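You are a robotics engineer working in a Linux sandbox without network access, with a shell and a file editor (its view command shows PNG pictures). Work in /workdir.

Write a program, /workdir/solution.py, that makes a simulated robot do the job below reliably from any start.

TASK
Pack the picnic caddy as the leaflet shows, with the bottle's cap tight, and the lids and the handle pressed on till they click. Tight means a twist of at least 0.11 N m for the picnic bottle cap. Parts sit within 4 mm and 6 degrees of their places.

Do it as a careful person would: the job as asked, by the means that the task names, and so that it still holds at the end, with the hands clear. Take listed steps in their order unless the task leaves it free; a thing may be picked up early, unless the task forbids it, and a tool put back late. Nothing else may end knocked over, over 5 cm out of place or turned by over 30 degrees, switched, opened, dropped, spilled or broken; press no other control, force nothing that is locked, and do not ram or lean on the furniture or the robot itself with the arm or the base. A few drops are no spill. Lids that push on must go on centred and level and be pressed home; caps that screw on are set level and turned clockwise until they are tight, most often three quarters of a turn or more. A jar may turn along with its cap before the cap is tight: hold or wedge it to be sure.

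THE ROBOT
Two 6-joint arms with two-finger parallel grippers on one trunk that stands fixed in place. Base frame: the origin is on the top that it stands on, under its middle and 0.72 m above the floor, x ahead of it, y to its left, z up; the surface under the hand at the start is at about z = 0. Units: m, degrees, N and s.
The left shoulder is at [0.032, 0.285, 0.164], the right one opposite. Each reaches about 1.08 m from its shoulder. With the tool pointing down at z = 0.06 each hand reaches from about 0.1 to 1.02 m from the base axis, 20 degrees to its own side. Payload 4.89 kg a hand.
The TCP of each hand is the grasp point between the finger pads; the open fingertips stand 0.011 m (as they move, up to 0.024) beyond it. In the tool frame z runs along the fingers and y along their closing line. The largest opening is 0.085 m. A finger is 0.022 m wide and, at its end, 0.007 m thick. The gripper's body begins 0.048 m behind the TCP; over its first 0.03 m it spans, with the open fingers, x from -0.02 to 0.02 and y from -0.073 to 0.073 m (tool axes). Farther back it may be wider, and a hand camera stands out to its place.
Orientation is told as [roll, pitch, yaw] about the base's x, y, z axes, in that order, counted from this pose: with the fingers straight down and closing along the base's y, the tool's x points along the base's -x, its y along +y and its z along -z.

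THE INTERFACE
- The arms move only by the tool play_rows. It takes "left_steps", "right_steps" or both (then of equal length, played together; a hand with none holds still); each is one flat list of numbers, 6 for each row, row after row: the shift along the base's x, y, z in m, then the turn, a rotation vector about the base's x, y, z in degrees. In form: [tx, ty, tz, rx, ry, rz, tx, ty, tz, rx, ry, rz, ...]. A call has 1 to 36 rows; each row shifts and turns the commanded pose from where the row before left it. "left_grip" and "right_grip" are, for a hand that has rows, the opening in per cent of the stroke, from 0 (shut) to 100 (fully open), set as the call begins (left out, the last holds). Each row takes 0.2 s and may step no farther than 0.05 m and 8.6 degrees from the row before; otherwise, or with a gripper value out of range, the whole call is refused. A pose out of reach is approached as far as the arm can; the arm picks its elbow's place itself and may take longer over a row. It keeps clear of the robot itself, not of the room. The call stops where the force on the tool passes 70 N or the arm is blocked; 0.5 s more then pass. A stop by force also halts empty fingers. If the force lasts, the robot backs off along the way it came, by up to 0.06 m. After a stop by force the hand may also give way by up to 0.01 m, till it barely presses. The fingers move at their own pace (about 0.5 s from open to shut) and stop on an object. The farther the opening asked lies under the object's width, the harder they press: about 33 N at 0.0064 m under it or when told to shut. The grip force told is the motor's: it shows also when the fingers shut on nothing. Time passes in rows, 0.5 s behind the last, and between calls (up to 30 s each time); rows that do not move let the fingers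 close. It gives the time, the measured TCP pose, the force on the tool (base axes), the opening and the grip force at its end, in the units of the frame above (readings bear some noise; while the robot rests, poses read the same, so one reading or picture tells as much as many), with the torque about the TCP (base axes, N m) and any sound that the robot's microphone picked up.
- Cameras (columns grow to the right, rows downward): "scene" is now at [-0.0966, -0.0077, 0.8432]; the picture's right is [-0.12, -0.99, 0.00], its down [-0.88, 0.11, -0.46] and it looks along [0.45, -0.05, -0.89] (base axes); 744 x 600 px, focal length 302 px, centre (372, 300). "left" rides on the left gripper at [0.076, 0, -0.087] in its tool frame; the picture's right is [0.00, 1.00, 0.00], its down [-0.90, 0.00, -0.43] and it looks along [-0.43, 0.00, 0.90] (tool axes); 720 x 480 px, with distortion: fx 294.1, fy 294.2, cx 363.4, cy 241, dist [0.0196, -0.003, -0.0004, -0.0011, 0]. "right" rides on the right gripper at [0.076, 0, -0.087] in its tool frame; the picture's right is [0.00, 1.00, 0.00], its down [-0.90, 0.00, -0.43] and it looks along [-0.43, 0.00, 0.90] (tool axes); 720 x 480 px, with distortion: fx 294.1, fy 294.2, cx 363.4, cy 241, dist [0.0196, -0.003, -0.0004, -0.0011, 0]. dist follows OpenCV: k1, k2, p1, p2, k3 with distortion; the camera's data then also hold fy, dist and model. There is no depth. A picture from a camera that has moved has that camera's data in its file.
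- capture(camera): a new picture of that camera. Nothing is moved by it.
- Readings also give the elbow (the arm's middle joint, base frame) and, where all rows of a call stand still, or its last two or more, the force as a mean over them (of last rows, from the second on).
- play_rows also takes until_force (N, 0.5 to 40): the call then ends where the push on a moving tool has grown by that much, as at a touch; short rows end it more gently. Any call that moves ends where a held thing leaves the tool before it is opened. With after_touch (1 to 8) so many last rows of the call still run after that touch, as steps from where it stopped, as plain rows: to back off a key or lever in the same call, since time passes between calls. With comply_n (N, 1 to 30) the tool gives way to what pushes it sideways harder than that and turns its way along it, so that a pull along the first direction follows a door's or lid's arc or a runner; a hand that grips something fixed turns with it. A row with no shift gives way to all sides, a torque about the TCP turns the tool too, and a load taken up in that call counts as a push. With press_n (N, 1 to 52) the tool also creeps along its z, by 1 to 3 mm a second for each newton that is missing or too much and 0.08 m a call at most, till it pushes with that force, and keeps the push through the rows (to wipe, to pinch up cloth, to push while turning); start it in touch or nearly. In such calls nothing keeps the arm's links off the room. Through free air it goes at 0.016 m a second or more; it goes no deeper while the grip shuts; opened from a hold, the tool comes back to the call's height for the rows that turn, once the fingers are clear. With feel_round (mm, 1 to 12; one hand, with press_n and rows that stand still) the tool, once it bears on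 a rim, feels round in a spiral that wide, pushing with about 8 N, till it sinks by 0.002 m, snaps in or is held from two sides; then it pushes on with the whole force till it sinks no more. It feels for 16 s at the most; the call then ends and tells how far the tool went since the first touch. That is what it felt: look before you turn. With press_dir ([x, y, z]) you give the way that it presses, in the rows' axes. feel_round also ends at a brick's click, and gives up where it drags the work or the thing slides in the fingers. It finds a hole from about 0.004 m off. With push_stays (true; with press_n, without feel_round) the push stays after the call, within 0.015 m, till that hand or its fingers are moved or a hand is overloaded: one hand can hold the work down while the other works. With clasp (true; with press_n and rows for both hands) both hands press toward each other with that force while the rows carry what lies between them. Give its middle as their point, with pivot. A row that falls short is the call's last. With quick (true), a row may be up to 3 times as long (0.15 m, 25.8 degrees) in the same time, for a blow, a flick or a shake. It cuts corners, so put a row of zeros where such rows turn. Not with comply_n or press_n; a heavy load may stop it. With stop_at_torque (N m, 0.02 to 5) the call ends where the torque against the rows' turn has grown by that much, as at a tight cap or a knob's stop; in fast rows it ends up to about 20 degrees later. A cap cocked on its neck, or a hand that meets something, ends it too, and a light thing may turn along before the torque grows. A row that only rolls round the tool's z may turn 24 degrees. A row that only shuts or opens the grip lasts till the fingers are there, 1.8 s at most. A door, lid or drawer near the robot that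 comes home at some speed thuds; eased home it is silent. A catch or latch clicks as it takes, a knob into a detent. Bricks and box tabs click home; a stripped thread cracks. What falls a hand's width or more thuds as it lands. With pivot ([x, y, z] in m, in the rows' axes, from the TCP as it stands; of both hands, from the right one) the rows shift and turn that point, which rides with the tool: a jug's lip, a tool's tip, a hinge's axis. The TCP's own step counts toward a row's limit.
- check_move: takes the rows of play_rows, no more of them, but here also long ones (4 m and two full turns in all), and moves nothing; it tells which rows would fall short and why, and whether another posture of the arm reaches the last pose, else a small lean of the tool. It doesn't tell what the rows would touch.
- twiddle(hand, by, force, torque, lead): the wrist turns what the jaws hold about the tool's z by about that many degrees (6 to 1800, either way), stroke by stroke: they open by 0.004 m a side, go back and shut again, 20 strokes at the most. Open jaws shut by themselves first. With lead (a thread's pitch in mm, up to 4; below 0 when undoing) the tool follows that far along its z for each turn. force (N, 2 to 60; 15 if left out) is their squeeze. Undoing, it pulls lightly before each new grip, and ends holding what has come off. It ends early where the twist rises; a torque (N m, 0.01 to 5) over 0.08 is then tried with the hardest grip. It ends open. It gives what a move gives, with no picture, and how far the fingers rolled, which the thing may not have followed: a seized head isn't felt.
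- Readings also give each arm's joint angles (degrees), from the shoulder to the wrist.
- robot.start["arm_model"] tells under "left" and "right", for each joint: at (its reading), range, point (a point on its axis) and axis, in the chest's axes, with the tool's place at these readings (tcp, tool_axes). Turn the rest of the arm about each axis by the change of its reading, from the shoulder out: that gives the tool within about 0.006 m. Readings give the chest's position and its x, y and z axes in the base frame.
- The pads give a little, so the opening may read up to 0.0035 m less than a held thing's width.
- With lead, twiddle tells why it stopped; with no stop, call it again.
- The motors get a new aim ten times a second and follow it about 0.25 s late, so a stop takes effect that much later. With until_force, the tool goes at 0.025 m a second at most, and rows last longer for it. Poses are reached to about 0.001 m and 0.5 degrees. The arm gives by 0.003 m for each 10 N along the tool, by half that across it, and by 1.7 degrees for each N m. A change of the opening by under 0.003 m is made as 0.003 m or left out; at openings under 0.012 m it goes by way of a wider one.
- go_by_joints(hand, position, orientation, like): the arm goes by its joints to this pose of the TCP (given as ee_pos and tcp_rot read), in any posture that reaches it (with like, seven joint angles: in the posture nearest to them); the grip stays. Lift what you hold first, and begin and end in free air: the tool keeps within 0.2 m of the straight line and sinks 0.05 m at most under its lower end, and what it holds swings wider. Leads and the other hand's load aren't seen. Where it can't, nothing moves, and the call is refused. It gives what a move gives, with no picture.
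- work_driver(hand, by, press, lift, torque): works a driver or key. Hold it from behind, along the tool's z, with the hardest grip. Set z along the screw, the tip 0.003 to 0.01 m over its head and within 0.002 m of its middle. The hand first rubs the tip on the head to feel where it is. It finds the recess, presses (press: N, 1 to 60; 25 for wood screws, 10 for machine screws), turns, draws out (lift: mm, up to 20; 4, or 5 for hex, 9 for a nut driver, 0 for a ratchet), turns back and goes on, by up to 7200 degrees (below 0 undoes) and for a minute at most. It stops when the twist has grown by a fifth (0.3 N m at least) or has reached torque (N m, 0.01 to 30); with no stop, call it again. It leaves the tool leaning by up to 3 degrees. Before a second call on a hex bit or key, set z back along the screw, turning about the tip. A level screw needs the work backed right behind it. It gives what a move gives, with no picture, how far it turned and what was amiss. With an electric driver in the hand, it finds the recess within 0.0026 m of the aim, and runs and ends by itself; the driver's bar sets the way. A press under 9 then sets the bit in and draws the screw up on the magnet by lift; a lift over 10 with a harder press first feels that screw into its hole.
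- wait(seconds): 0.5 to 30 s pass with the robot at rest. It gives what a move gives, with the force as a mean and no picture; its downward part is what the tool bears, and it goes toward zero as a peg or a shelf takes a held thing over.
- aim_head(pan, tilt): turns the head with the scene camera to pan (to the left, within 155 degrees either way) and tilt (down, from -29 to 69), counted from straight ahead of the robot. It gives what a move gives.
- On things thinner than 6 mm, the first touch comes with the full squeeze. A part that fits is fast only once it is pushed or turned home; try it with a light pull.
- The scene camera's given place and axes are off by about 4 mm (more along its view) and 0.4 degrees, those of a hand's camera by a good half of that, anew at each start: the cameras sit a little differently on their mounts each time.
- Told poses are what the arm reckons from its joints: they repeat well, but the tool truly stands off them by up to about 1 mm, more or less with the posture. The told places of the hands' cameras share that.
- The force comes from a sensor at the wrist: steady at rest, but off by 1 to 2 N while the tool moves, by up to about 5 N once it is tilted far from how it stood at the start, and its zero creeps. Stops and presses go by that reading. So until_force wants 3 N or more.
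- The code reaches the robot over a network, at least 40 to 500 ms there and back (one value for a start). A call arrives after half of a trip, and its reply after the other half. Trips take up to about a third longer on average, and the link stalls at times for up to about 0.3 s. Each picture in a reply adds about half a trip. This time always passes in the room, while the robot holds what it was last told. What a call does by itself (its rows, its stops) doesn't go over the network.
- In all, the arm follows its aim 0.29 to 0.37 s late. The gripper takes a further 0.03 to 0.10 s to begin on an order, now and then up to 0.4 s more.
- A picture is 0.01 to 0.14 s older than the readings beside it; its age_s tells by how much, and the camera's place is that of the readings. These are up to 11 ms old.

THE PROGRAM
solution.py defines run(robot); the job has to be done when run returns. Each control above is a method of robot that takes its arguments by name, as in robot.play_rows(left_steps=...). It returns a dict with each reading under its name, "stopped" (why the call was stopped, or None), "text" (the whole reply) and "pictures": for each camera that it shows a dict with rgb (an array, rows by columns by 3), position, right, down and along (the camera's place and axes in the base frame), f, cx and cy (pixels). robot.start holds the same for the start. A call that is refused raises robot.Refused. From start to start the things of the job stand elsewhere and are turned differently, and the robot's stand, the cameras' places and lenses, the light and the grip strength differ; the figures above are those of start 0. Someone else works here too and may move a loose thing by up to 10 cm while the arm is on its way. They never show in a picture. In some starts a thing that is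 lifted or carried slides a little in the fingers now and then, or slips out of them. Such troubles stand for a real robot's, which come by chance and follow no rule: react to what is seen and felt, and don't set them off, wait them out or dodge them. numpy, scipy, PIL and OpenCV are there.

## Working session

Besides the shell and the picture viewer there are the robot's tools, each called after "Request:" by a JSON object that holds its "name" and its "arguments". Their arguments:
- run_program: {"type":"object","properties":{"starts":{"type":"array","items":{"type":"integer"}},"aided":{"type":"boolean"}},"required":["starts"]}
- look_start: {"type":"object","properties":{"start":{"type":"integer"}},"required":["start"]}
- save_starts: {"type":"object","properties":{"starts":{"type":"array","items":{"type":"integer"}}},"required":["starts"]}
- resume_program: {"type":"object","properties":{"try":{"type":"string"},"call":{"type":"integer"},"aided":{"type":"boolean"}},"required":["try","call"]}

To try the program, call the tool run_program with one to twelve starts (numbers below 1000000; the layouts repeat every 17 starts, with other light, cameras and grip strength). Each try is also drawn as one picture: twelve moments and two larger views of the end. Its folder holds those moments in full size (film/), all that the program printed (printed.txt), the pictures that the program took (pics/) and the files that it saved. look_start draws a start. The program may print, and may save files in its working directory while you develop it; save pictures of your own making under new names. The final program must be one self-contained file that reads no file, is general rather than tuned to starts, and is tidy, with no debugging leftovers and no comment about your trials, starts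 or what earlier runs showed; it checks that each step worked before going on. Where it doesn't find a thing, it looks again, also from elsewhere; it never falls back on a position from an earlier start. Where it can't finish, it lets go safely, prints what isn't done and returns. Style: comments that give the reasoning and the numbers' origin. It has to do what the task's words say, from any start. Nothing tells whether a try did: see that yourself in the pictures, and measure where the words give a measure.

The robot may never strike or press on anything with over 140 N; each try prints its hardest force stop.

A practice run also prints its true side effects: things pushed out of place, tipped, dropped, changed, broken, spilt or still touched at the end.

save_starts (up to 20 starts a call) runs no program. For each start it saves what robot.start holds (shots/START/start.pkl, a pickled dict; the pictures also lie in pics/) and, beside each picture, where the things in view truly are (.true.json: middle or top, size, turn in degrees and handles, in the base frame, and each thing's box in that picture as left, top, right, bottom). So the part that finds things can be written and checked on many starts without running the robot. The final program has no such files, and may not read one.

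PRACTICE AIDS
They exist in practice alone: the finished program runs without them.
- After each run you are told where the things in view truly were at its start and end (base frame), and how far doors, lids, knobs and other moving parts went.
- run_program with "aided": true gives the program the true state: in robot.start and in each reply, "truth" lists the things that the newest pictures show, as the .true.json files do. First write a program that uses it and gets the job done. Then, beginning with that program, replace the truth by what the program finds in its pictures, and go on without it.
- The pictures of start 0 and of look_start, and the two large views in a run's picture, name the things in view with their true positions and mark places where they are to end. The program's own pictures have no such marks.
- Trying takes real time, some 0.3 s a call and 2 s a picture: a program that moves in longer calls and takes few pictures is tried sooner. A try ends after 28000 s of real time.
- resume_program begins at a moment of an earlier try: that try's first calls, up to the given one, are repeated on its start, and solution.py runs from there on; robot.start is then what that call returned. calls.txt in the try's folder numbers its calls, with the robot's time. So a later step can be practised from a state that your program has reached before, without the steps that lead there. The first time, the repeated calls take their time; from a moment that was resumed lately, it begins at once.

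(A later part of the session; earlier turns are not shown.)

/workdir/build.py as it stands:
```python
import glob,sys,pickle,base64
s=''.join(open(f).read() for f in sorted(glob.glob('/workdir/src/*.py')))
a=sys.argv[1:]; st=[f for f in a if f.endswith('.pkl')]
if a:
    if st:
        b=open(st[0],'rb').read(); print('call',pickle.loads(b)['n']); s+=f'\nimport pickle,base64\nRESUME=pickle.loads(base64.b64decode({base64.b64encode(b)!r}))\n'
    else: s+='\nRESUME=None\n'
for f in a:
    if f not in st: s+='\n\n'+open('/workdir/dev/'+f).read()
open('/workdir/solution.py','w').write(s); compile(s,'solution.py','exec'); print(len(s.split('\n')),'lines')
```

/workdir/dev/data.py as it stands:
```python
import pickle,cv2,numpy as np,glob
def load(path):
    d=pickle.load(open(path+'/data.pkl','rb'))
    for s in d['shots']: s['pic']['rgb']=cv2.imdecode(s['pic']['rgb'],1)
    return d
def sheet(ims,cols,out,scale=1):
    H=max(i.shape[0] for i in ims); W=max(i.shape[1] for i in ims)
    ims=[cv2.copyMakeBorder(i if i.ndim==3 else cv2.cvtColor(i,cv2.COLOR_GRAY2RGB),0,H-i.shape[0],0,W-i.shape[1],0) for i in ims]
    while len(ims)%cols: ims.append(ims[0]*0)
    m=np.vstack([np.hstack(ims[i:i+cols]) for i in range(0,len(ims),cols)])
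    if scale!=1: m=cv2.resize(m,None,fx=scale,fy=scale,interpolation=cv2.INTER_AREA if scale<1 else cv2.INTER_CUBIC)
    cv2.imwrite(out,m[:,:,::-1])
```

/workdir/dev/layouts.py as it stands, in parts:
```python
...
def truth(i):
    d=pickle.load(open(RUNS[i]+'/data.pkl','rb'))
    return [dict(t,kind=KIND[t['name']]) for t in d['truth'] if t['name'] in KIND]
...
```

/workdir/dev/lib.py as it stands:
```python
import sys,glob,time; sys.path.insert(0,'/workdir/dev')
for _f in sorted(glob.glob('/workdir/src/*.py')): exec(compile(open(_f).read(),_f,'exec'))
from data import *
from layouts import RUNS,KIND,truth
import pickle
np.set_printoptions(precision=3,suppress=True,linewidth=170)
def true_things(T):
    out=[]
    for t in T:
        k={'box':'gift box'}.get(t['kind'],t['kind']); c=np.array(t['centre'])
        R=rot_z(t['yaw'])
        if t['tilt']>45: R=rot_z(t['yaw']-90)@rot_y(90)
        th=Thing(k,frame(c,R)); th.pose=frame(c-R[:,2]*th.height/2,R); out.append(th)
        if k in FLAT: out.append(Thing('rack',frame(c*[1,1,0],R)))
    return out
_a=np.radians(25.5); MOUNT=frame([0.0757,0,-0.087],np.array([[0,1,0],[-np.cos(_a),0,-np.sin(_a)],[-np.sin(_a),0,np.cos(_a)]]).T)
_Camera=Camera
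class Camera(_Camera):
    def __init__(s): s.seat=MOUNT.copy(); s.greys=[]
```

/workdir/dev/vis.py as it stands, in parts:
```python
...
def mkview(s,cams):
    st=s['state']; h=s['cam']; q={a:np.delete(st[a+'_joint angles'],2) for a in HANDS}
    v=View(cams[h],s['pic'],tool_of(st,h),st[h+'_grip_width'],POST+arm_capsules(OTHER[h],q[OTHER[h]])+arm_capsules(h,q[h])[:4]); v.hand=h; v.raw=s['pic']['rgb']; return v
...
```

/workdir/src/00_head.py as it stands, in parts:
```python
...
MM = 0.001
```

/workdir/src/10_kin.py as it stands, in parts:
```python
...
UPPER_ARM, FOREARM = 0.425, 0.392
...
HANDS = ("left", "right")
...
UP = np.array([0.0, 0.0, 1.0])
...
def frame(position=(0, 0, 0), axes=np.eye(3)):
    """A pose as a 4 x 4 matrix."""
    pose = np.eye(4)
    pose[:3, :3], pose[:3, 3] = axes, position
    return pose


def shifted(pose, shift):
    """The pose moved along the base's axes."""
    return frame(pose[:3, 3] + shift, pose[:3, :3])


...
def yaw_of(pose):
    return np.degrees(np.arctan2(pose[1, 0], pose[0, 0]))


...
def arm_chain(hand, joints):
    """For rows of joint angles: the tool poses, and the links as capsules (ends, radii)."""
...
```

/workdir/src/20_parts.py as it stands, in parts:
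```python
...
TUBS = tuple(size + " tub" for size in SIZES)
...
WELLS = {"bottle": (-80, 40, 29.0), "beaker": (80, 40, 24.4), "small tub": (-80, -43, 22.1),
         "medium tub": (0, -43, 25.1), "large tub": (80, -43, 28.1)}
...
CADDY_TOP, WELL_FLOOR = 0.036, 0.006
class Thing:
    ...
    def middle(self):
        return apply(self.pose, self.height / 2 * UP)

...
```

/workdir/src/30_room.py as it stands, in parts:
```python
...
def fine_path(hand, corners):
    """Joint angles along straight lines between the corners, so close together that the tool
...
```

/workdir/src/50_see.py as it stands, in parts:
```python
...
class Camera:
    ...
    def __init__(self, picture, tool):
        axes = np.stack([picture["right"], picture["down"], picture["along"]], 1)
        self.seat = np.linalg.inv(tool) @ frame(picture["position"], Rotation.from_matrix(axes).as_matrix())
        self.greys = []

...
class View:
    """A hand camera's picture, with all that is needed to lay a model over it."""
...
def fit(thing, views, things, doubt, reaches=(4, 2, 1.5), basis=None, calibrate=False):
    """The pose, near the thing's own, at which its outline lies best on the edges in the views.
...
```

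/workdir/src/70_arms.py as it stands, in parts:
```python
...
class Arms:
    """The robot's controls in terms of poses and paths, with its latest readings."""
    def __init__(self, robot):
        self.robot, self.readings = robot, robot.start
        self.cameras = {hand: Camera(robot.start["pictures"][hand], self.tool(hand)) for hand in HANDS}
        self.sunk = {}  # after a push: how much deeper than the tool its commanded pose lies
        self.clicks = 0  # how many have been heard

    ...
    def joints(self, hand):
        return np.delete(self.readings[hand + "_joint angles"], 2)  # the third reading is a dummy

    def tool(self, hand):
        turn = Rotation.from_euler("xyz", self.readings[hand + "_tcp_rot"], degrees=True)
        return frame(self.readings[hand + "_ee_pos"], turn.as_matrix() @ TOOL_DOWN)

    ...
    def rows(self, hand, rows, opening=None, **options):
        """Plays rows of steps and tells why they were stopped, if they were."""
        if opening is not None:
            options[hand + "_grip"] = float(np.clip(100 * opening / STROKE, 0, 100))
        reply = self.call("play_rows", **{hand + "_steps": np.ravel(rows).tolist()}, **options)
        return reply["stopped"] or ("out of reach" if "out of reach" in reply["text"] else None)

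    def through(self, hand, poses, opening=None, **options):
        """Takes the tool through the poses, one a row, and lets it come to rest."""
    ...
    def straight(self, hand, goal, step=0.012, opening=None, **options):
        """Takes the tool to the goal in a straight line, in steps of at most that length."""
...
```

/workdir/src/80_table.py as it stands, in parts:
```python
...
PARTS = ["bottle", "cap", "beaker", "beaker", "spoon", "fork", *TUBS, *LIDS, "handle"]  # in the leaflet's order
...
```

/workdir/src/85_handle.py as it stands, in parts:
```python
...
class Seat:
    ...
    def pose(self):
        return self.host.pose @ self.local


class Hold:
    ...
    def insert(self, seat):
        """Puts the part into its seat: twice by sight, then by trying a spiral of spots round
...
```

Request:
{"name": "run_program", "arguments": {"starts": [4], "aided": true}}

```text
start 4: the program crashed; ended at 182 s after 114 calls; force stops 8, the hardest at 116 N; side effects: none; picture: runs/021_start4/film.png
truly, at the start (base frame, m): picnic caddy middle [0.395, 0.264, 0.018], turned -6.0 degrees; small picnic tub middle [0.17, 0.254, 0.025], turned 141.0 degrees; large picnic tub middle [0.303, 0.601, 0.035], turned -152.0 degrees; picnic bottle middle [0.568, 0.073, 0.083], turned -24.0 degrees; picnic beaker middle [0.143, 0.08, 0.034], turned 9.0 degrees; picnic beaker middle [0.44, 0.058, 0.034], turned 38.0 degrees; picnic fork middle [0.282, -0.156, 0.074], turned -90.0 degrees; picnic spoon middle [0.278, -0.104, 0.073], turned -90.0 degrees; small tub lid middle [0.307, 0.402, 0.007], turned 172.0 degrees; medium tub lid middle [0.201, 0.383, 0.007], turned 106.0 degrees; large tub lid middle [0.111, 0.554, 0.007], turned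 -154.0 degrees; picnic bottle cap middle [0.14, -0.112, 0.011], turned -34.0 degrees; caddy handle middle [0.42, -0.15, 0.108], turned -90.0 degrees; leaflet middle [0.664, 0.384, 0.133], turned -86.0 degrees
truly, at the end (base frame, m): picnic caddy middle [0.395, 0.264, 0.018], turned -6.0 degrees; small picnic tub middle [0.17, 0.254, 0.025], turned 141.0 degrees; medium picnic tub middle [0.428, 0.574, 0.03], turned 4.0 degrees; large picnic tub middle [0.303, 0.601, 0.035], turned -152.0 degrees; picnic bottle middle [0.568, 0.073, 0.083], turned -24.0 degrees; picnic beaker middle [0.143, 0.08, 0.034], turned 9.0 degrees; picnic beaker middle [0.44, 0.058, 0.034], turned 38.0 degrees; picnic fork middle [0.282, -0.156, 0.074], turned -90.0 degrees; picnic spoon middle [0.278, -0.104, 0.073], turned -90.0 degrees; small tub lid middle [0.307, 0.402, 0.007], turned 172.0 degrees; medium tub lid middle [0.201, 0.383, 0.007], turned 106.0 degrees; large tub lid middle [0.111, 0.554, 0.007], turned -154.0 degrees; picnic bottle cap middle [0.14, -0.112, 0.011], turned -34.0 degrees; caddy handle middle [0.42, -0.15, 0.108], turned -90.0 degrees
er the stop); the commanded pose is now the measured one'] wrist1 z 149.0 wrist3 z 248.1 slope 147
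probe 130 -90 None [-40.1  47.3  82.7 220.   89.8  -0.3]
   0 ['the right forearm leant on something, up to 7 N'] wrist1 z 191.3 wrist3 z 291.3 slope 130
probe 115 -90 stopped in row 4 (right hand): the force on the tool passed its limit at 87 N (the readings are from after the stop); the commanded pose is now the measured one [-40.6  45.1  74.1 209.4  88.2  -0.3]
probe 115 -140 None [-39.7  62.2  52.  254.6  90.7   0.3]
   0 ['the right forearm leant on something, up to 127 N', 'stopped in row 2 (right hand): the arm was blocked; the commanded pose is now the measured one'] wrist1 z 195.7 wrist3 z 260.3 slope 114
probe 115 -60 stopped in row 11 (right hand): the force on the tool passed its limit at 99 N (the readings are from after the stop); the commanded pose is now the measured one [-42.3  53.7  56.7 225.5  82.8   6.7]
probe 120 100 None [-39.9  26.   94.   20.2  90.   -0.1]
   0 ['the right wrist leant on something, up to 30 N'] wrist1 z 273.7 wrist3 z 174.9 slope 119 [-0.9, -8.0, -0.5]
Traceback (most recent call last):
  File "solution.py", line 1699, in run
    print('probe',slope,pitch,goto(low(-40,slope,pitch,z=0.35,q6=0)),arms.joints(h).round(1))
                              ~~~~^^^^^^^^^^^^^^^^^^^^^^^^^^^^^^^^^^
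  File "solution.py", line 1685, in goto
    path=fine_path(h,np.array([arms.joints(h),q])); return arms.through(h,arm_chain(h,path[1:])[0])
                                                           ~~~~~~~~~~~~^^^^^^^^^^^^^^^^^^^^^^^^^^^^
  File "solution.py", line 1072, in through
    stopped = self.rows(hand, steps_between(np.array([start, *batch, batch[-1]])), opening, **options)
  File "solution.py", line 1065, in rows
    reply = self.call("play_rows", **{hand + "_steps": np.ravel(rows).tolist()}, **options)
  File "solution.py", line 1043, in call
    self.readings = getattr(self.robot, control)(**arguments)
                    ~~~~~~~~~~~~~~~~~~~~~~~~~~~~^^^^^^^^^^^^^
Refused: row 1 steps farther than a row can; nothing moved
```

View /workdir/runs/021_start4/film.png

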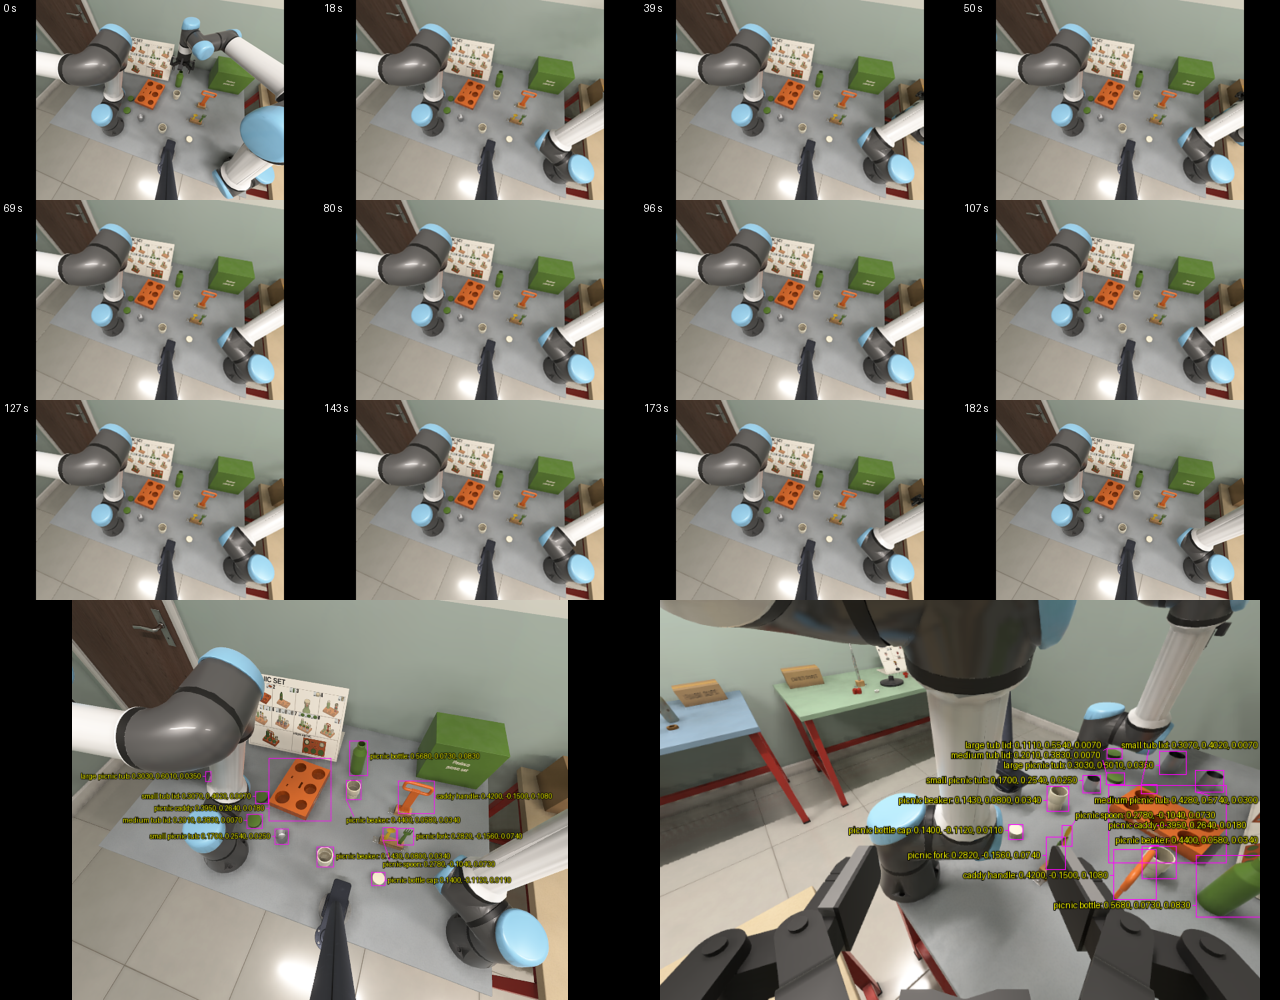

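```bash
cd /workdir && cut -c1-260 runs/021_start4/printed.txt | head -8
```

```text
probe 170 -80 out of reach [-40.3   7.2 160.3 245.6  89.5   1. ]
   17 ['the right forearm leant on something, up to 63 N'] wrist1 z 66.6 wrist3 z 165.9 slope 174
probe 150 -90 None [-39.7  28.1 122.1 239.7  90.7  -0.9]
   2 ['stopped in row 1 (right hand): the force on the tool passed its limit at 70 N (the readings are from after the stop); the commanded pose is now the measured one'] wrist1 z 149.0 wrist3 z 248.1 slope 147
probe 130 -90 None [-40.1  47.3  82.7 220.   89.8  -0.3]
   0 ['the right forearm leant on something, up to 7 N'] wrist1 z 191.3 wrist3 z 291.3 slope 130
probe 115 -90 stopped in row 4 (right hand): the force on the tool passed its limit at 87 N (the readings are from after the stop); the commanded pose is now the measured one [-40.6  45.1  74.1 209.4  88.2  -0.3]
probe 115 -140 None [-39.7  62.2  52.  254.6  90.7   0.3]
```

```bash
cd /workdir && ls shots | head -30 | tr '\n' ' '; ls shots/0 shots/0/pics; cat > /tmp/m.py <<'E'
import sys; sys.path.insert(0,'/workdir/dev')
from lib import *
ims=[]
for i in range(17):
    T=true_things(truth(i)); P=np.array([t.middle for t in T if t.kind in PARTS+['caddy']])
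    print(i,'x %.2f %.2f y %.2f %.2f'%(P[:,0].min(),P[:,0].max(),P[:,1].min(),P[:,1].max()),[(t.kind,t.middle[:2].round(2).tolist(),round(yaw_of(t.pose))) for t in T if t.kind in('gift box','leaflet')])
    ims.append(cv2.resize(cv2.imread(glob.glob(f'/workdir/shots/{i}/pics/*scene.png')[0]),None,fx=0.45,fy=0.45,interpolation=cv2.INTER_AREA))
ims+= [ims[0]*0]*3
cv2.imwrite('/tmp/a.png',np.vstack([np.hstack(ims[i:i+5]) for i in range(0,20,5)]))
E
python /tmp/m.py
```

```text
0 1 10 11 12 13 14 15 16 2 3 4 5 6 7 8 9 shots/0:
pics
start.pkl

shots/0/pics:
000_left.json
000_left.png
000_left.true.json
000_right.json
000_right.png
000_right.true.json
000_scene.json
000_scene.png
000_scene.true.json
0 x 0.14 0.51 y -0.41 0.36 [('leaflet', [0.68, 0.12], -97), ('gift box', [0.71, -0.55], -86)]
1 x 0.12 0.58 y -0.56 0.30 [('leaflet', [0.68, 0.02], -91), ('gift box', [0.71, -0.7], -86)]
2 x 0.14 0.56 y -0.53 0.47 [('leaflet', [0.67, 0.26], -91), ('gift box', [0.71, -0.55], -86)]
3 x 0.17 0.51 y -0.57 0.33 [('leaflet', [0.67, 0.21], -92), ('gift box', [0.71, -0.6], -86)]
4 x 0.11 0.57 y -0.16 0.60 [('leaflet', [0.66, 0.38], -86), ('gift box', [0.71, -0.3], -86)]
5 x 0.08 0.59 y -0.56 0.23 [('leaflet', [0.66, 0.04], -82), ('gift box', [0.71, -0.7], -86)]
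6 x 0.16 0.52 y -0.36 0.36 [('leaflet', [0.67, 0.32], -92), ('gift box', [0.71, -0.5], -86)]
7 x 0.12 0.53 y -0.48 0.33 [('leaflet', [0.68, 0.25], -94), ('gift box', [0.71, -0.5], -86)]
8 x 0.18 0.55 y -0.47 0.38 [('leaflet', [0.67, 0.26], -92), ('gift box', [0.71, -0.55], -86)]
9 x 0.13 0.58 y -0.36 0.44 [('leaflet', [0.69, 0.23], -95), ('gift box', [0.71, -0.5], -86)]
10 x 0.21 0.64 y -0.46 0.39 [('leaflet', [0.7, 0.16], -94), ('gift box', [0.71, -0.6], -86)]
11 x 0.09 0.56 y -0.41 0.35 [('leaflet', [0.64, 0.22], -93), ('gift box', [0.66, -0.55], -86)]
12 x 0.14 0.60 y -0.56 0.26 [('leaflet', [0.67, 0.07], -81)]
13 x 0.13 0.53 y -0.41 0.38 [('leaflet', [0.62, 0.24], -86), ('gift box', [0.66, -0.55], -86)]
14 x 0.06 0.58 y -0.61 0.30 [('gift box', [0.71, -0.7], -86), ('leaflet', [0.68, 0.09], -91)]
15 x 0.18 0.54 y -0.50 0.44 [('leaflet', [0.68, 0.23], -89), ('gift box', [0.71, -0.55], -86)]
16 x 0.19 0.52 y -0.49 0.37 [('leaflet', [0.65, 0.13], -87), ('gift box', [0.66, -0.6], -86)]
```

View /tmp/a.png

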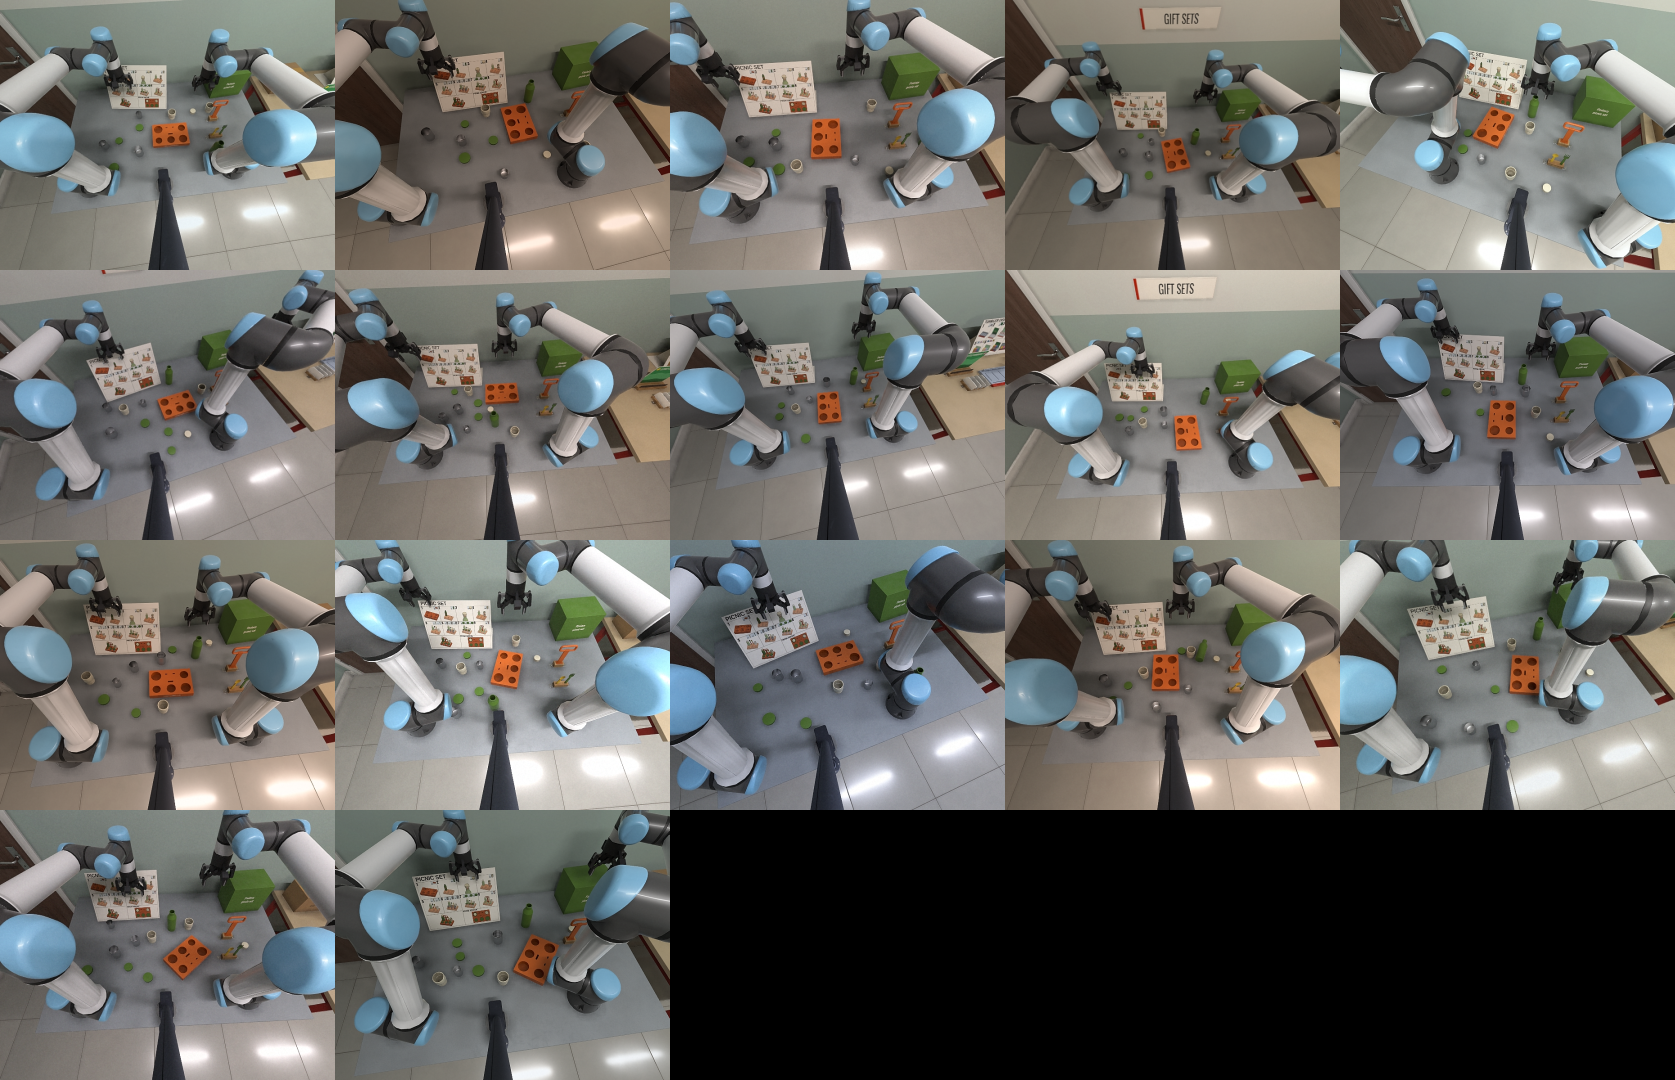

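```bash
cd /workdir && cat > dev/exp5.py <<'E'
def run(robot):
    arms=Arms(robot); h='left'; Q1=-10
    def low(slope,pitch,q5,z):
        c=(z-0.164-FOREARM*np.cos(np.radians(slope)))/UPPER_ARM; q2=np.degrees(np.arccos(c))
        return np.array([Q1,q2,slope-q2,slope-pitch,q5,0])
    def goto(q):
        path=fine_path(h,np.array([arms.joints(h),q])); return arms.through(h,arm_chain(h,path[1:])[0])
    arms.straight(h,shifted(arms.tool(h),0.2*UP),0.03)
    q=arms.joints(h); q[0]=Q1; goto(q)
    for slope,pitch,q5,z0 in ((165,-90,150,0.09),(150,-90,150,0.09),(137,-90,150,0.09),(140,105,90,0.18),(140,125,90,0.165),(140,145,90,0.14),(140,165,90,0.115)):
        q=low(slope,pitch,q5,z0); up=q.copy(); up[1]-=25
        print('probe',slope,pitch,goto(up),goto(q),arms.joints(h).round(1))
        for k in range(30):
            arms.rows(h,[[0,0,-0.002,0,0,0],[0]*6]); L=arm_chain(h,arms.joints(h))[1][0]
            t=[l[:70] for l in arms.readings['text'].split('\n') if 'leant' in l or 'stopped' in l or 'reach' in l]
            if t or arms.readings[h+'_force'][2]>15:
                print('  ',k,t,'wrist1 z %.1f wrist3 z %.1f slope %.0f'%(L[4,1,2]*1000,L[6,1,2]*1000,arms.joints(h)[1:3].sum()),arms.readings[h+'_force']); break
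        up[1]-=15; goto(up)
log=lambda *a:0
E
python build.py exp5.py
```

```text
1698 lines
```

Request:
{"name": "run_program", "arguments": {"starts": [5], "aided": true}}

```text
start 5: the program crashed; ended at 161 s after 104 calls; force stops 2, the hardest at 93 N; side effects: none; picture: runs/022_start5/film.png
truly, at the start (base frame, m): picnic caddy middle [0.365, -0.232, 0.018], turned -87.0 degrees; small picnic tub middle [0.442, -0.007, 0.025], turned -122.0 degrees; medium picnic tub middle [0.476, 0.234, 0.03], turned -132.0 degrees; large picnic tub middle [0.28, 0.221, 0.035], turned -96.0 degrees; picnic bottle middle [0.588, -0.24, 0.083], turned 175.0 degrees; picnic beaker middle [0.428, -0.439, 0.034], turned 164.0 degrees; picnic beaker middle [0.421, 0.125, 0.034], turned -132.0 degrees; small tub lid middle [0.08, -0.1, 0.007], turned -28.0 degrees; medium tub lid middle [0.198, -0.116, 0.007], turned 1.0 degrees; large tub lid middle [0.299, 0.013, 0.007], turned -52.0 degrees; picnic bottle cap middle [0.145, -0.226, 0.011], turned 89.0 degrees; caddy handle middle [0.42, -0.55, 0.108], turned -90.0 degrees; leaflet middle [0.663, 0.043, 0.133], turned -82.0 degrees; picnic gift box middle [0.71, -0.7, 0.105], turned -86.0 degrees
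truly, at the end (base frame, m): picnic caddy middle [0.365, -0.232, 0.018], turned -87.0 degrees; small picnic tub middle [0.442, -0.007, 0.025], turned -122.0 degrees; medium picnic tub middle [0.476, 0.234, 0.03], turned -132.0 degrees; large picnic tub middle [0.28, 0.221, 0.035], turned -96.0 degrees; picnic bottle middle [0.588, -0.24, 0.083], turned 175.0 degrees; picnic beaker middle [0.428, -0.439, 0.034], turned 164.0 degrees; picnic beaker middle [0.421, 0.125, 0.034], turned -132.0 degrees; small tub lid middle [0.08, -0.1, 0.007], turned -28.0 degrees; medium tub lid middle [0.198, -0.116, 0.007], turned 1.0 degrees; large tub lid middle [0.299, 0.013, 0.007], turned -52.0 degrees; picnic bottle cap middle [0.145, -0.226, 0.011], turned 89.0 degrees; caddy handle middle [0.42, -0.55, 0.108], turned -90.0 degrees; picnic gift box middle [0.71, -0.7, 0.105], turned -86.0 degrees
probe 165 -90 stopped in row 11 (left hand): the force on the tool passed its limit at 92 N (the readings are from after the stop); the commanded pose is now the measured one stopped in row 4 (left hand): the force on the tool passed its limit at 93 N (the readings are from after the stop); the commanded pose is now the measured one [ -9.9  22.9  64.4 118.8 103.1   6.9]
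probe 150 -90 None None [ -9.9  51.3  98.6 239.5 150.3   0.4]
probe 137 -90 None None [-10.1  58.5  79.6 227.6 148.4   1.8]
   7 [] wrist1 z 79.3 wrist3 z 179.3 slope 139 [-17.5, -9.1, 15.2]
probe 140 105 None None [-9.9 42.  98.  34.9 90.1 -0.2]
   18 ['the left wrist leant on something, up to 23 N'] wrist1 z 142.5 wrist3 z 45.9 slope 144 [6.1, -4.3, 2.2]
Traceback (most recent call last):
  File "solution.py", line 1690, in run
    print('probe',slope,pitch,goto(up),goto(q),arms.joints(h).round(1))
                              ~~~~^^^^
  File "solution.py", line 1685, in goto
    path=fine_path(h,np.array([arms.joints(h),q])); return arms.through(h,arm_chain(h,path[1:])[0])
                                                           ~~~~~~~~~~~~^^^^^^^^^^^^^^^^^^^^^^^^^^^^
  File "solution.py", line 1072, in through
    stopped = self.rows(hand, steps_between(np.array([start, *batch, batch[-1]])), opening, **options)
  File "solution.py", line 1065, in rows
    reply = self.call("play_rows", **{hand + "_steps": np.ravel(rows).tolist()}, **options)
  File "solution.py", line 1043, in call
    self.readings = getattr(self.robot, control)(**arguments)
                    ~~~~~~~~~~~~~~~~~~~~~~~~~~~~^^^^^^^^^^^^^
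Refused: row 1 steps farther than a row can; nothing moved
```

View /workdir/runs/022_start5/film.png

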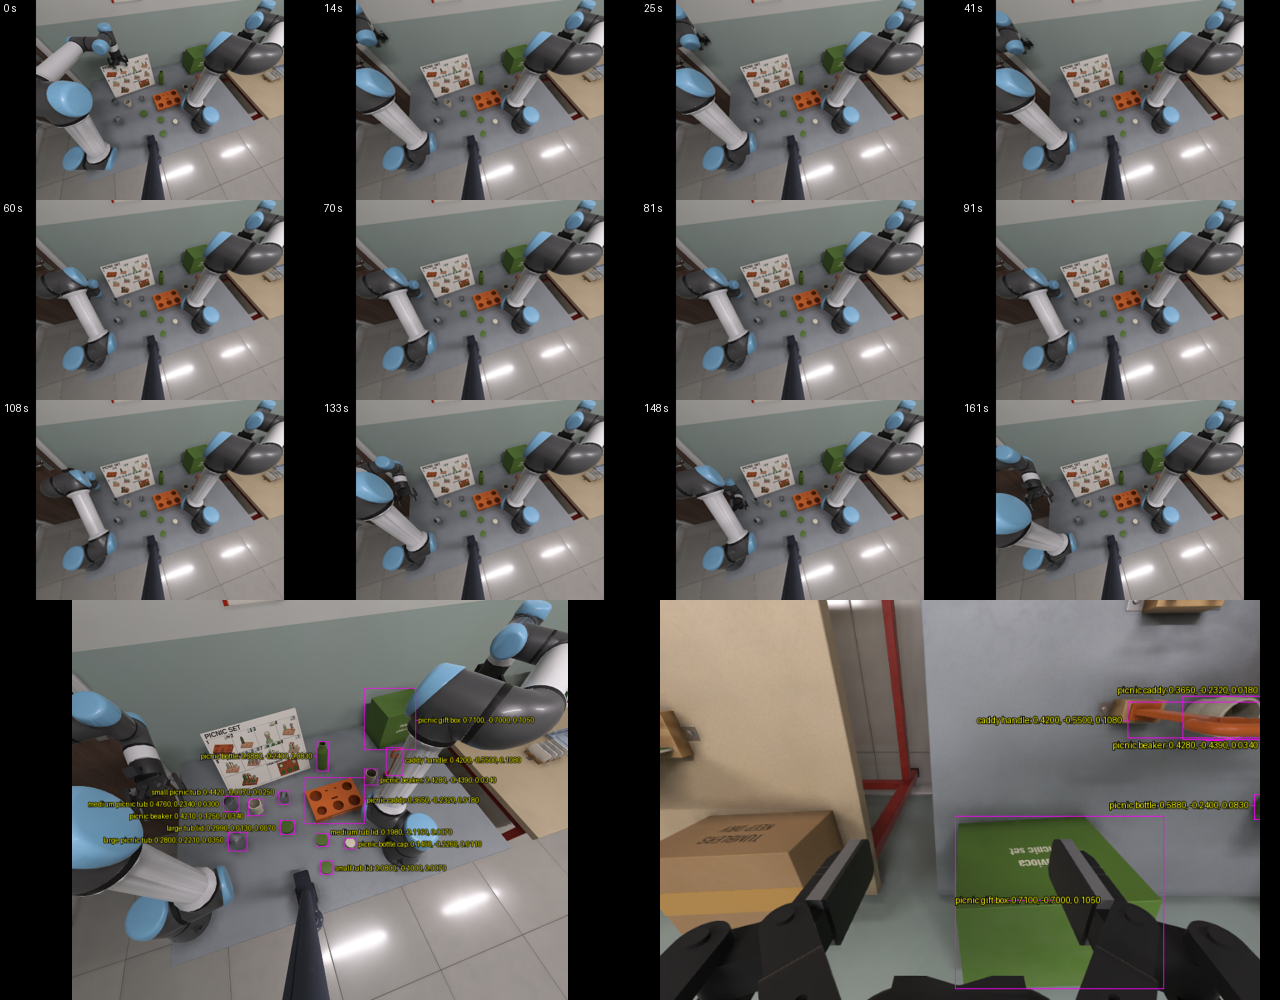

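```bash
cd /workdir && cat > /tmp/m.py <<'E'
import sys; sys.path.insert(0,'/workdir/dev')
from lib import *
ims=[]
for i in (1,12):
    S=pickle.load(open(f'/workdir/shots/{i}/start.pkl','rb')); p=S['pictures']['scene']; im=np.ascontiguousarray(p['rgb'][:,:,::-1])
    R=np.stack([p['right'],p['down'],p['along']],1)
    def px(P): c=(np.array(P)-p['position'])@R; return tuple((p['f']*c[:2]/c[2]+[p['cx'],p['cy']]).astype(int).tolist())
    for y in (0.8,1.0,1.2,1.4):
        cv2.line(im,px([-0.3,y,-0.72]),px([0.85,y,-0.72]),(0,0,255),1); cv2.putText(im,str(y),px([0.3,y,-0.72]),0,0.4,(0,0,255))
    for y in (0.4,0.5,0.6): cv2.line(im,px([0,y,0]),px([0.8,y,0]),(255,0,0),1)
    ims.append(im)
cv2.imwrite('/tmp/a.png',np.hstack(ims))
E
python /tmp/m.py
```

```text
(no output)
```

View /tmp/a.png

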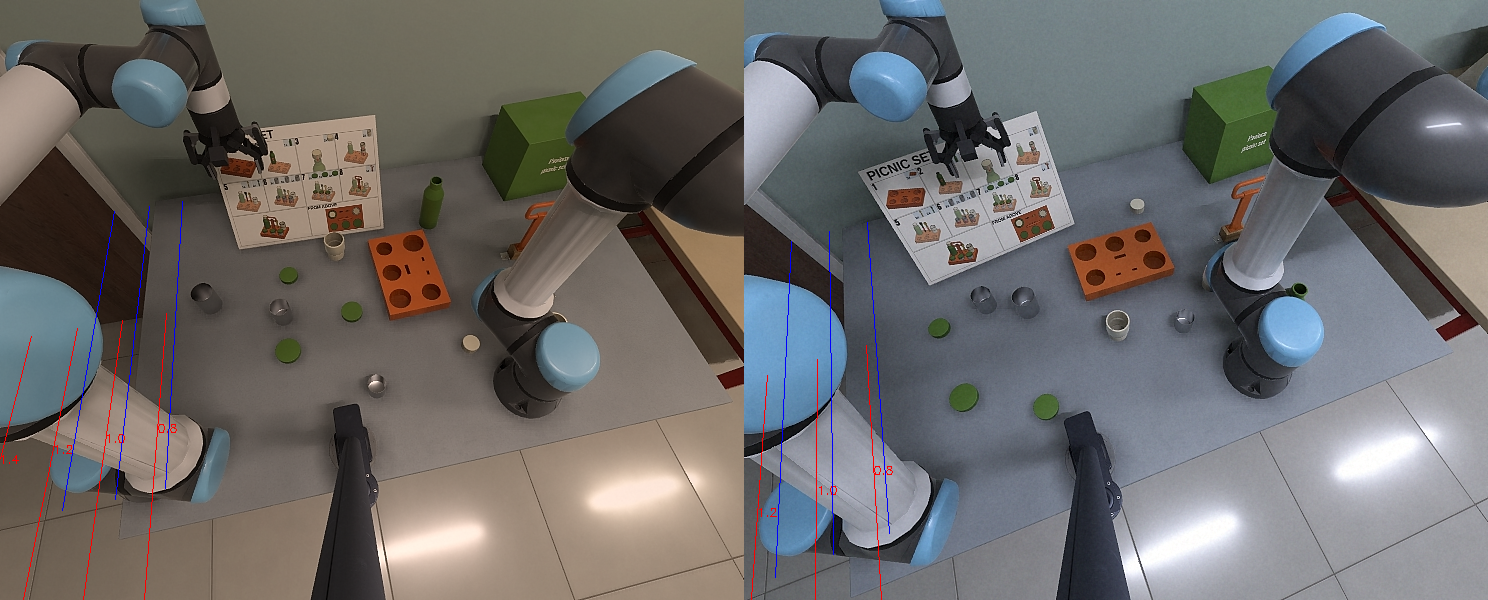

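```bash
cd /workdir
for d in runs/020*; do awk '/^==/{s=$0} /^ *fit/{k=$0} /^==/{if(k)print k}' $d/log.txt | sed 's/  */ /g; s/r=\[[^]]*\]//' | cut -c1-110; done | sort | head -60; cat dev/t_plan.py; cat dev/ed.py
```

```text
 fit beaker d=[-0.03 -0.66 -0.08]  share=0.84 n=98 err=[-0.2 0.1 -0.7]
 fit beaker d=[-0.04 0.43 0.01]  share=0.87 n=97 err=[-1.8 -1. -1.1]
 fit beaker d=[-0.39 -0.44 -0.13]  share=0.87 n=97 err=[ 0.3 -0.7 -1. ]
 fit beaker d=[-0.49 -0.75 -0.06]  share=0.82 n=97 err=[-0. -1.1 -0.8]
 fit beaker d=[-0.5 -0.08 -0.17]  share=0.83 n=98 err=[-0.4 0.2 -0.6]
 fit beaker d=[-0.52 -0.45 -0.11]  share=0.86 n=98 err=[-0.5 -0.2 -0.9]
 fit bottle d=[ 0. -0.43 0. ]  share=0.59 n=112 err=[ 0.3 -0.1 -0. ]
 fit bottle d=[ 0.52 -0.04 -0.05]  share=0.57 n=118 err=[-0.5 0.2 -0.1]
 fit bottle d=[0.52 0.14 0.01]  share=0.64 n=112 err=[-0.6 -1.2 -0.3]
 fit bottle d=[0.54 0.14 0.01]  share=0.57 n=112 err=[-0.8 -0.2 -0.2]
 fit caddy d=[-0.31 -0.68 0.06]  share=0.91 n=133 err=[0. 0.5 0. ]
 fit caddy d=[-0.31 -0.68 0.06]  share=0.91 n=133 err=[0. 0.5 0. ]
 fit caddy d=[-0.31 -0.68 0.06]  share=0.91 n=133 err=[0. 0.5 0. ]
 fit caddy d=[-0.31 -0.68 0.06]  share=0.91 n=133 err=[0. 0.5 0. ]
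 fit caddy d=[-0.58 0.57 0. ]  share=0.93 n=1677 err=[0.1 0.6 0. ]
 fit caddy d=[-0.83 -1.44 -0. ]  share=0.88 n=1504 err=[0.6 0.2 0. ]
 fit caddy d=[-0.93 0.45 0. ]  share=0.94 n=1511 err=[ 0.3 -0.4 0. ]
 fit caddy d=[-1.07 0.01 0. ]  share=0.88 n=1708 err=[-0.3 0.3 0. ]
 fit cap d=[ 0.13 -1.11 -0.04]  share=0.86 n=60 err=[-0.1 -0.3 -1.3]
 fit cap d=[ 0.88 0.15 -0.01]  share=0.82 n=60 err=[-0.5 -0.1 -0.9]
 fit cap d=[ 1.26 0.65 -2.83]  share=0.86 n=60 err=[-0.1 -0.1 -0.9]
 fit cap d=[ 1.41 -0.31 -3.3 ]  share=0.94 n=60 err=[ 0.6 -0.7 -1.3]
 fit cap d=[-0.16 0.75 0.26]  share=0.81 n=60 err=[-1.9 0.6 -0.6]
 fit cap d=[-0.5 0.35 -0. ]  share=0.78 n=60 err=[-1.3 0.4 -0.7]
 fit cap d=[-0.56 -0.79 -1. ]  share=0.74 n=61 err=[-1.3 -1.3 -1.2]
 fit cap d=[-1.19 0.28 1.76]  share=0.74 n=60 err=[-1.3 0.2 -0.3]
 fit cap d=[-1.2 0.72 0. ]  share=0.86 n=61 err=[-0.7 0.5 -1.1]
 fit cap d=[-1.6 -0.99 0. ]  share=0.02 n=60 err=[ 20.1 -84.6 -0.7]
 fit cap d=[-1.6 -0.99 0. ]  share=0.02 n=60 err=[ 20.1 -84.6 -0.7]
 fit cap d=[0.21 0.09 0. ]  share=0.96 n=48 err=[ 0.2 0.1 -0.7]
 fit fork d=[ 0.08 -0.12 0.01]  share=0.49 n=27 err=[-0.6 -0.1 -1.3]
 fit fork d=[0.05 0.27 0.01]  share=0.32 n=43 err=[ 0.3 -0.4 -1.2]
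 fit fork d=[0.05 0.72 0. ]  share=0.24 n=45 err=[-0.9 -0.4 -1.2]
 fit large lid d=[ 0.43 -0.74 -0.02]  share=0.72 n=58 err=[-0.2 0.2 -0.7]
 fit large lid d=[-0.28 1.51 -0.05]  share=0.64 n=58 err=[ 0.3 0.3 -0.7]
 fit large lid d=[-1.49 -0.25 -0.08]  share=0.81 n=58 err=[ 0. -0.3 -0.8]
 fit large tub d=[-0.18 1.02 0.01]  share=0.27 n=92 err=[ 0.9 -2.5 -0.2]
 fit large tub d=[-0.25 0.45 0. ]  share=0.13 n=106 err=[-62.2 64.7 -0.3]
 fit large tub d=[-0.67 0.33 -0.04]  share=0.64 n=92 err=[-0.9 0.9 -0.3]
 fit large tub d=[0.52 0.09 0.01]  share=0.34 n=92 err=[ 1.1 -0.7 -0.4]
 fit medium lid d=[ 0.11 -1.05 -0.06]  share=0.57 n=58 err=[-0.5 -0.8 -0.5]
 fit medium lid d=[-0.38 -0.37 -0.03]  share=0.77 n=58 err=[ 0.1 -0. -0.6]
 fit medium lid d=[-1.07 -0.23 -0.06]  share=0.79 n=58 err=[-0.2 -0.3 -0.7]
 fit medium tub d=[ 0.21 1. -0.01]  share=0.29 n=88 err=[ 1.5 0.6 -0.6]
 fit medium tub d=[0.05 1.17 0.01]  share=0.25 n=88 err=[ 2. -1.5 -0.3]
 fit medium tub d=[1.14 1.01 0.02]  share=0.26 n=88 err=[ 0.6 -1.9 -0.3]
 fit small lid d=[ 0.42 -1.62 0. ]  share=0.69 n=58 err=[-0.3 0.1 -0.6]
 fit small lid d=[ 0.68 0.09 -0.03]  share=0.66 n=58 err=[ 1.1 1.1 -0.3]
 fit small lid d=[ 1.06 0.38 -0.04]  share=0.63 n=59 err=[ 0.5 -0.6 -0.7]
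 fit small tub d=[ 0.54 -0.55 -0.01]  share=0.28 n=86 err=[ 1.3 -0.2 -0.3]
 fit small tub d=[ 0.81 -0.42 -0.01]  share=0.25 n=86 err=[ 0.4 -0.5 -0.6]
 fit small tub d=[-0.47 -0.41 0.02]  share=0.65 n=86 err=[ 0.6 0.4 -0.3]
 fit spoon d=[ 0. 0.54 -0. ]  share=0.40 n=63 err=[-0.9 -0.5 0. ]
 fit spoon d=[ 0.01 0.32 -0. ]  share=0.38 n=63 err=[-0.4 -0.2 -0.1]
 fit spoon d=[0.03 0.37 0. ]  share=0.31 n=60 err=[0.1 0. 0.2]
from lib import *
def seat(kind,C,n=0):
    base={'cap':'bottle'}.get(kind,kind.replace('lid','tub')); x,y=(WELLS.get(base) or SLOTS[base])[:2]
    z=0.006; rise=0.045
    if kind=='cap': z=0.156; rise=0.03
    if 'lid' in kind: z=0.006+SHAPES[base][0].z[-1]-0.010; rise=0.025
    if n: z+=0.038
    return C.pose@frame([x*MM,y*MM,z]),rise
for i in map(int,sys.argv[1:]):
    things=true_things(truth(i)); C=[t for t in things if t.kind=='caddy'][0]
    J={h:posture(2,0.36,0.37,90) for h in HANDS}; done=[]; line=[]; t0=time.time()
    for k in ('bottle','cap','beaker','beaker','spoon','fork')+TUBS+LIDS+('handle',):
        part=[t for t in things if t.kind==k and t not in done][0]
        goal,rise=seat(k,C,sum(d.kind==k for d in done))
        P=transfer_plans(things,part,goal,rise)
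        for n,p in enumerate(P[:12]):
            if find_paths(p,things,part,J,rise): break
        else: line.append(f'{k}:FAIL({len(P)})'); p=None
        if p:
            line.append(f'{k[0]+k.split()[-1][:3]}:{p.hand[0]}{p.grip.lean}/{p.cost:.1f}'+(f'#{n}' if n else ''))
            J[OTHER[p.hand]]=p.park[-1]; J[p.hand]=solve_joints(p.hand,shifted(p.place,HOVER*UP))[0][0]
        part.pose=goal; done.append(part)
    print(i,f'{time.time()-t0:.0f}s',' '.join(line),flush=True)
def sub(p,old,new):
    p='/workdir/src/'+p+'.py'; s=open(p).read(); assert s.count(old)==1,(p,old[:50],s.count(old)); open(p,'w').write(s.replace(old,new))
def between(p,a,b,new):
    p='/workdir/src/'+p+'.py'; s=open(p).read(); assert s.count(a)==1,(a,s.count(a)); i=s.index(a); j=s.index(b,i) if b else len(s); open(p,'w').write(s[:i]+new+s[j:])
```

```bash
cd /workdir && cat dev/t_shape.py | head -30; cat > /tmp/tub.py <<'E'
import sys; sys.path.insert(0,'/workdir/dev')
import lib
from vis import *
import glob
co=View.coloured
def mixed(self,kind,spread=0): return np.maximum(co(self,kind,spread),co(self,'caddy',spread)) if kind in TUBS else co(self,kind,spread)
for run in ('020_start0','020_start7','020_start13'):
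    D=pickle.load(open(f'/workdir/runs/{run}/data.pkl','rb'))['shots']; cams={h:Camera() for h in HANDS}
    for i,s in enumerate(D):
        F=[f for f in s.get('fits',[]) if f['kind'] in TUBS and f['doubt'][0]==1.5]
        if not F or s['tag'] not in TUBS: continue
        s['pic']['rgb']=cv2.imdecode(s['pic']['rgb'],1); cams[s['cam']].seat=s['seat']; v=mkview(s,cams)
        T=[Thing(*t) for t in s['things']]; C=[t for t in T if t.kind=='caddy'][0]; out=[]
        for k in TUBS:
            t=Thing(k,C.pose@frame([WELLS[k][0]*MM,WELLS[k][1]*MM,WELL_FLOOR])); O=[o for o in T if o.kind!=k]; r=[]
            for f in (co,mixed):
                View.coloured=f; P,sh,n=fit(t,[v],O,[1.5,1.5,.3,.2,.2,0],(3,2,1.5)); r.append(f'{sh:.2f} d{np.linalg.norm((P-t.pose)[:2,3])*1000:.1f}')
            out.append(f"{k[0]}{'+' if TUBS.index(k)<=TUBS.index(s['tag']) else '-'} {r} n{n}")
        print(run,i,*out)
E
OMP_NUM_THREADS=1 python /tmp/tub.py
```

```text
# ring corrections (mm) per kind by least squares over close views; per-view x,y free
from vis import *
def rows_for(s,f):
    cams={x:Camera() for x in HANDS}; cams[s['cam']].seat=s['seat']; v=mkview(s,cams); k=f['kind']
    T=[Thing(kk,p) for kk,p in s['things']]; me=min([t for t in T if t.kind==k],key=lambda t:np.linalg.norm(t.pose-f['after'])); T.remove(me)
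    P=fit(Thing(k,f['after']),[v],T,[2,2,0.5,0,0,0],(6,4,2,1.5))[0]; th=Thing(k,P)
    pts,px,n,seen=(a[0] for a in drawn(v,k,P[None])); seen[seen]=~hidden(apply(P,pts[seen]),v.pose[:3,3],T+[th]); pts,px,n=pts[seen],px[seen],n[seen]
    if len(pts)<15: return None
    off,sure=find_edges(v,k,px,n,1.5); r=np.hypot(pts[:,0],pts[:,1]); out=np.c_[pts[:,:2]/r[:,None],0*r]
    J=lambda d:((v.project(apply(P,pts+d*MM))[0]-px)*n).sum(1)
    top=pts[:,2]>th.height-0.0012; foot=pts[:,2]<0.0008; inner=top&(r<th.shape[-1].half_x[-1]-0.001)
    A=np.c_[J(out)*(top&~inner),J(UP)*top,J(out)*inner,J(out)*foot,J(out)*(~top&~foot)]
    dz=(P-f['before'])[2,3]*1000
    return A,np.c_[J(np.array([1,0,0])),J(np.array([0,1,0])),J(UP)],off+dz*J(UP),sure
G=collections.defaultdict(list)
for d in sorted(sum((glob.glob('/workdir/runs/'+a+'*') for a in sys.argv[1:]),[])):
    for s in load(d)['shots']:
        F=s.get('fits',[]); done=set()
        for i,f in enumerate(F):
            k=f['kind']
            if k in done or not SHAPES[k][0].is_round or f['share']<0.3 or lean_of(f['after'])>5: continue
            done.add(k); mode='table' if f['after'][2,3]<0.001 else 'hand' if list(f['doubt'])[:2]==[2,1] else 'packed'
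            r=rows_for(s,f)
            if r: G[k.split()[-1],mode].append(r)
print('kind mode n | topR topZ innerR footR sideR')
for key,R in sorted(G.items()):
    x=np.zeros(5); W=[r[3] for r in R]
    for it in range(4):
        H=np.eye(5)*0.5; g=np.zeros(5)
        for i,(A,B,off,sure) in enumerate(R):
020_start0 84 s+ ['0.26 d0.9', '0.37 d1.0'] n86 m- ['0.03 d0.2', '0.21 d0.4'] n88 l- ['0.03 d0.1', '0.19 d0.3'] n36
020_start0 91 s+ ['0.30 d1.1', '0.43 d0.2'] n86 m+ ['0.30 d0.4', '0.44 d0.2'] n88 l- ['0.02 d0.2', '0.10 d0.6'] n80
020_start0 98 s+ ['0.00 d0.0', '0.00 d0.0'] n0 m+ ['0.19 d1.7', '0.34 d0.6'] n39 l+ ['0.65 d0.7', '0.71 d0.7'] n92
020_start7 72 s+ ['0.54 d0.7', '0.52 d0.6'] n86 m- ['0.03 d0.1', '0.18 d0.4'] n21 l- ['0.00 d0.0', '0.00 d0.0'] n0
020_start7 79 s+ ['0.30 d0.5', '0.44 d0.5'] n86 m+ ['0.24 d1.0', '0.33 d0.9'] n88 l- ['0.05 d0.3', '0.20 d0.5'] n80
020_start7 90 s+ ['0.00 d0.0', '0.00 d0.0'] n0 m+ ['0.32 d0.9', '0.51 d1.2'] n37 l+ ['0.24 d1.0', '0.43 d0.8'] n92
020_start13 72 s+ ['0.31 d0.4', '0.42 d0.7'] n86 m- ['0.02 d0.2', '0.16 d0.3'] n88 l- ['0.02 d0.2', '0.13 d0.4'] n36
020_start13 79 s+ ['0.17 d0.5', '0.37 d0.6'] n86 m+ ['0.23 d1.2', '0.41 d0.3'] n88 l- ['0.04 d0.2', '0.15 d0.3'] n81
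020_start13 86 s+ ['0.15 d0.5', '0.47 d0.6'] n40 m+ ['0.16 d0.8', '0.50 d0.8'] n68 l+ ['0.31 d0.5', '0.53 d0.5'] n92
```

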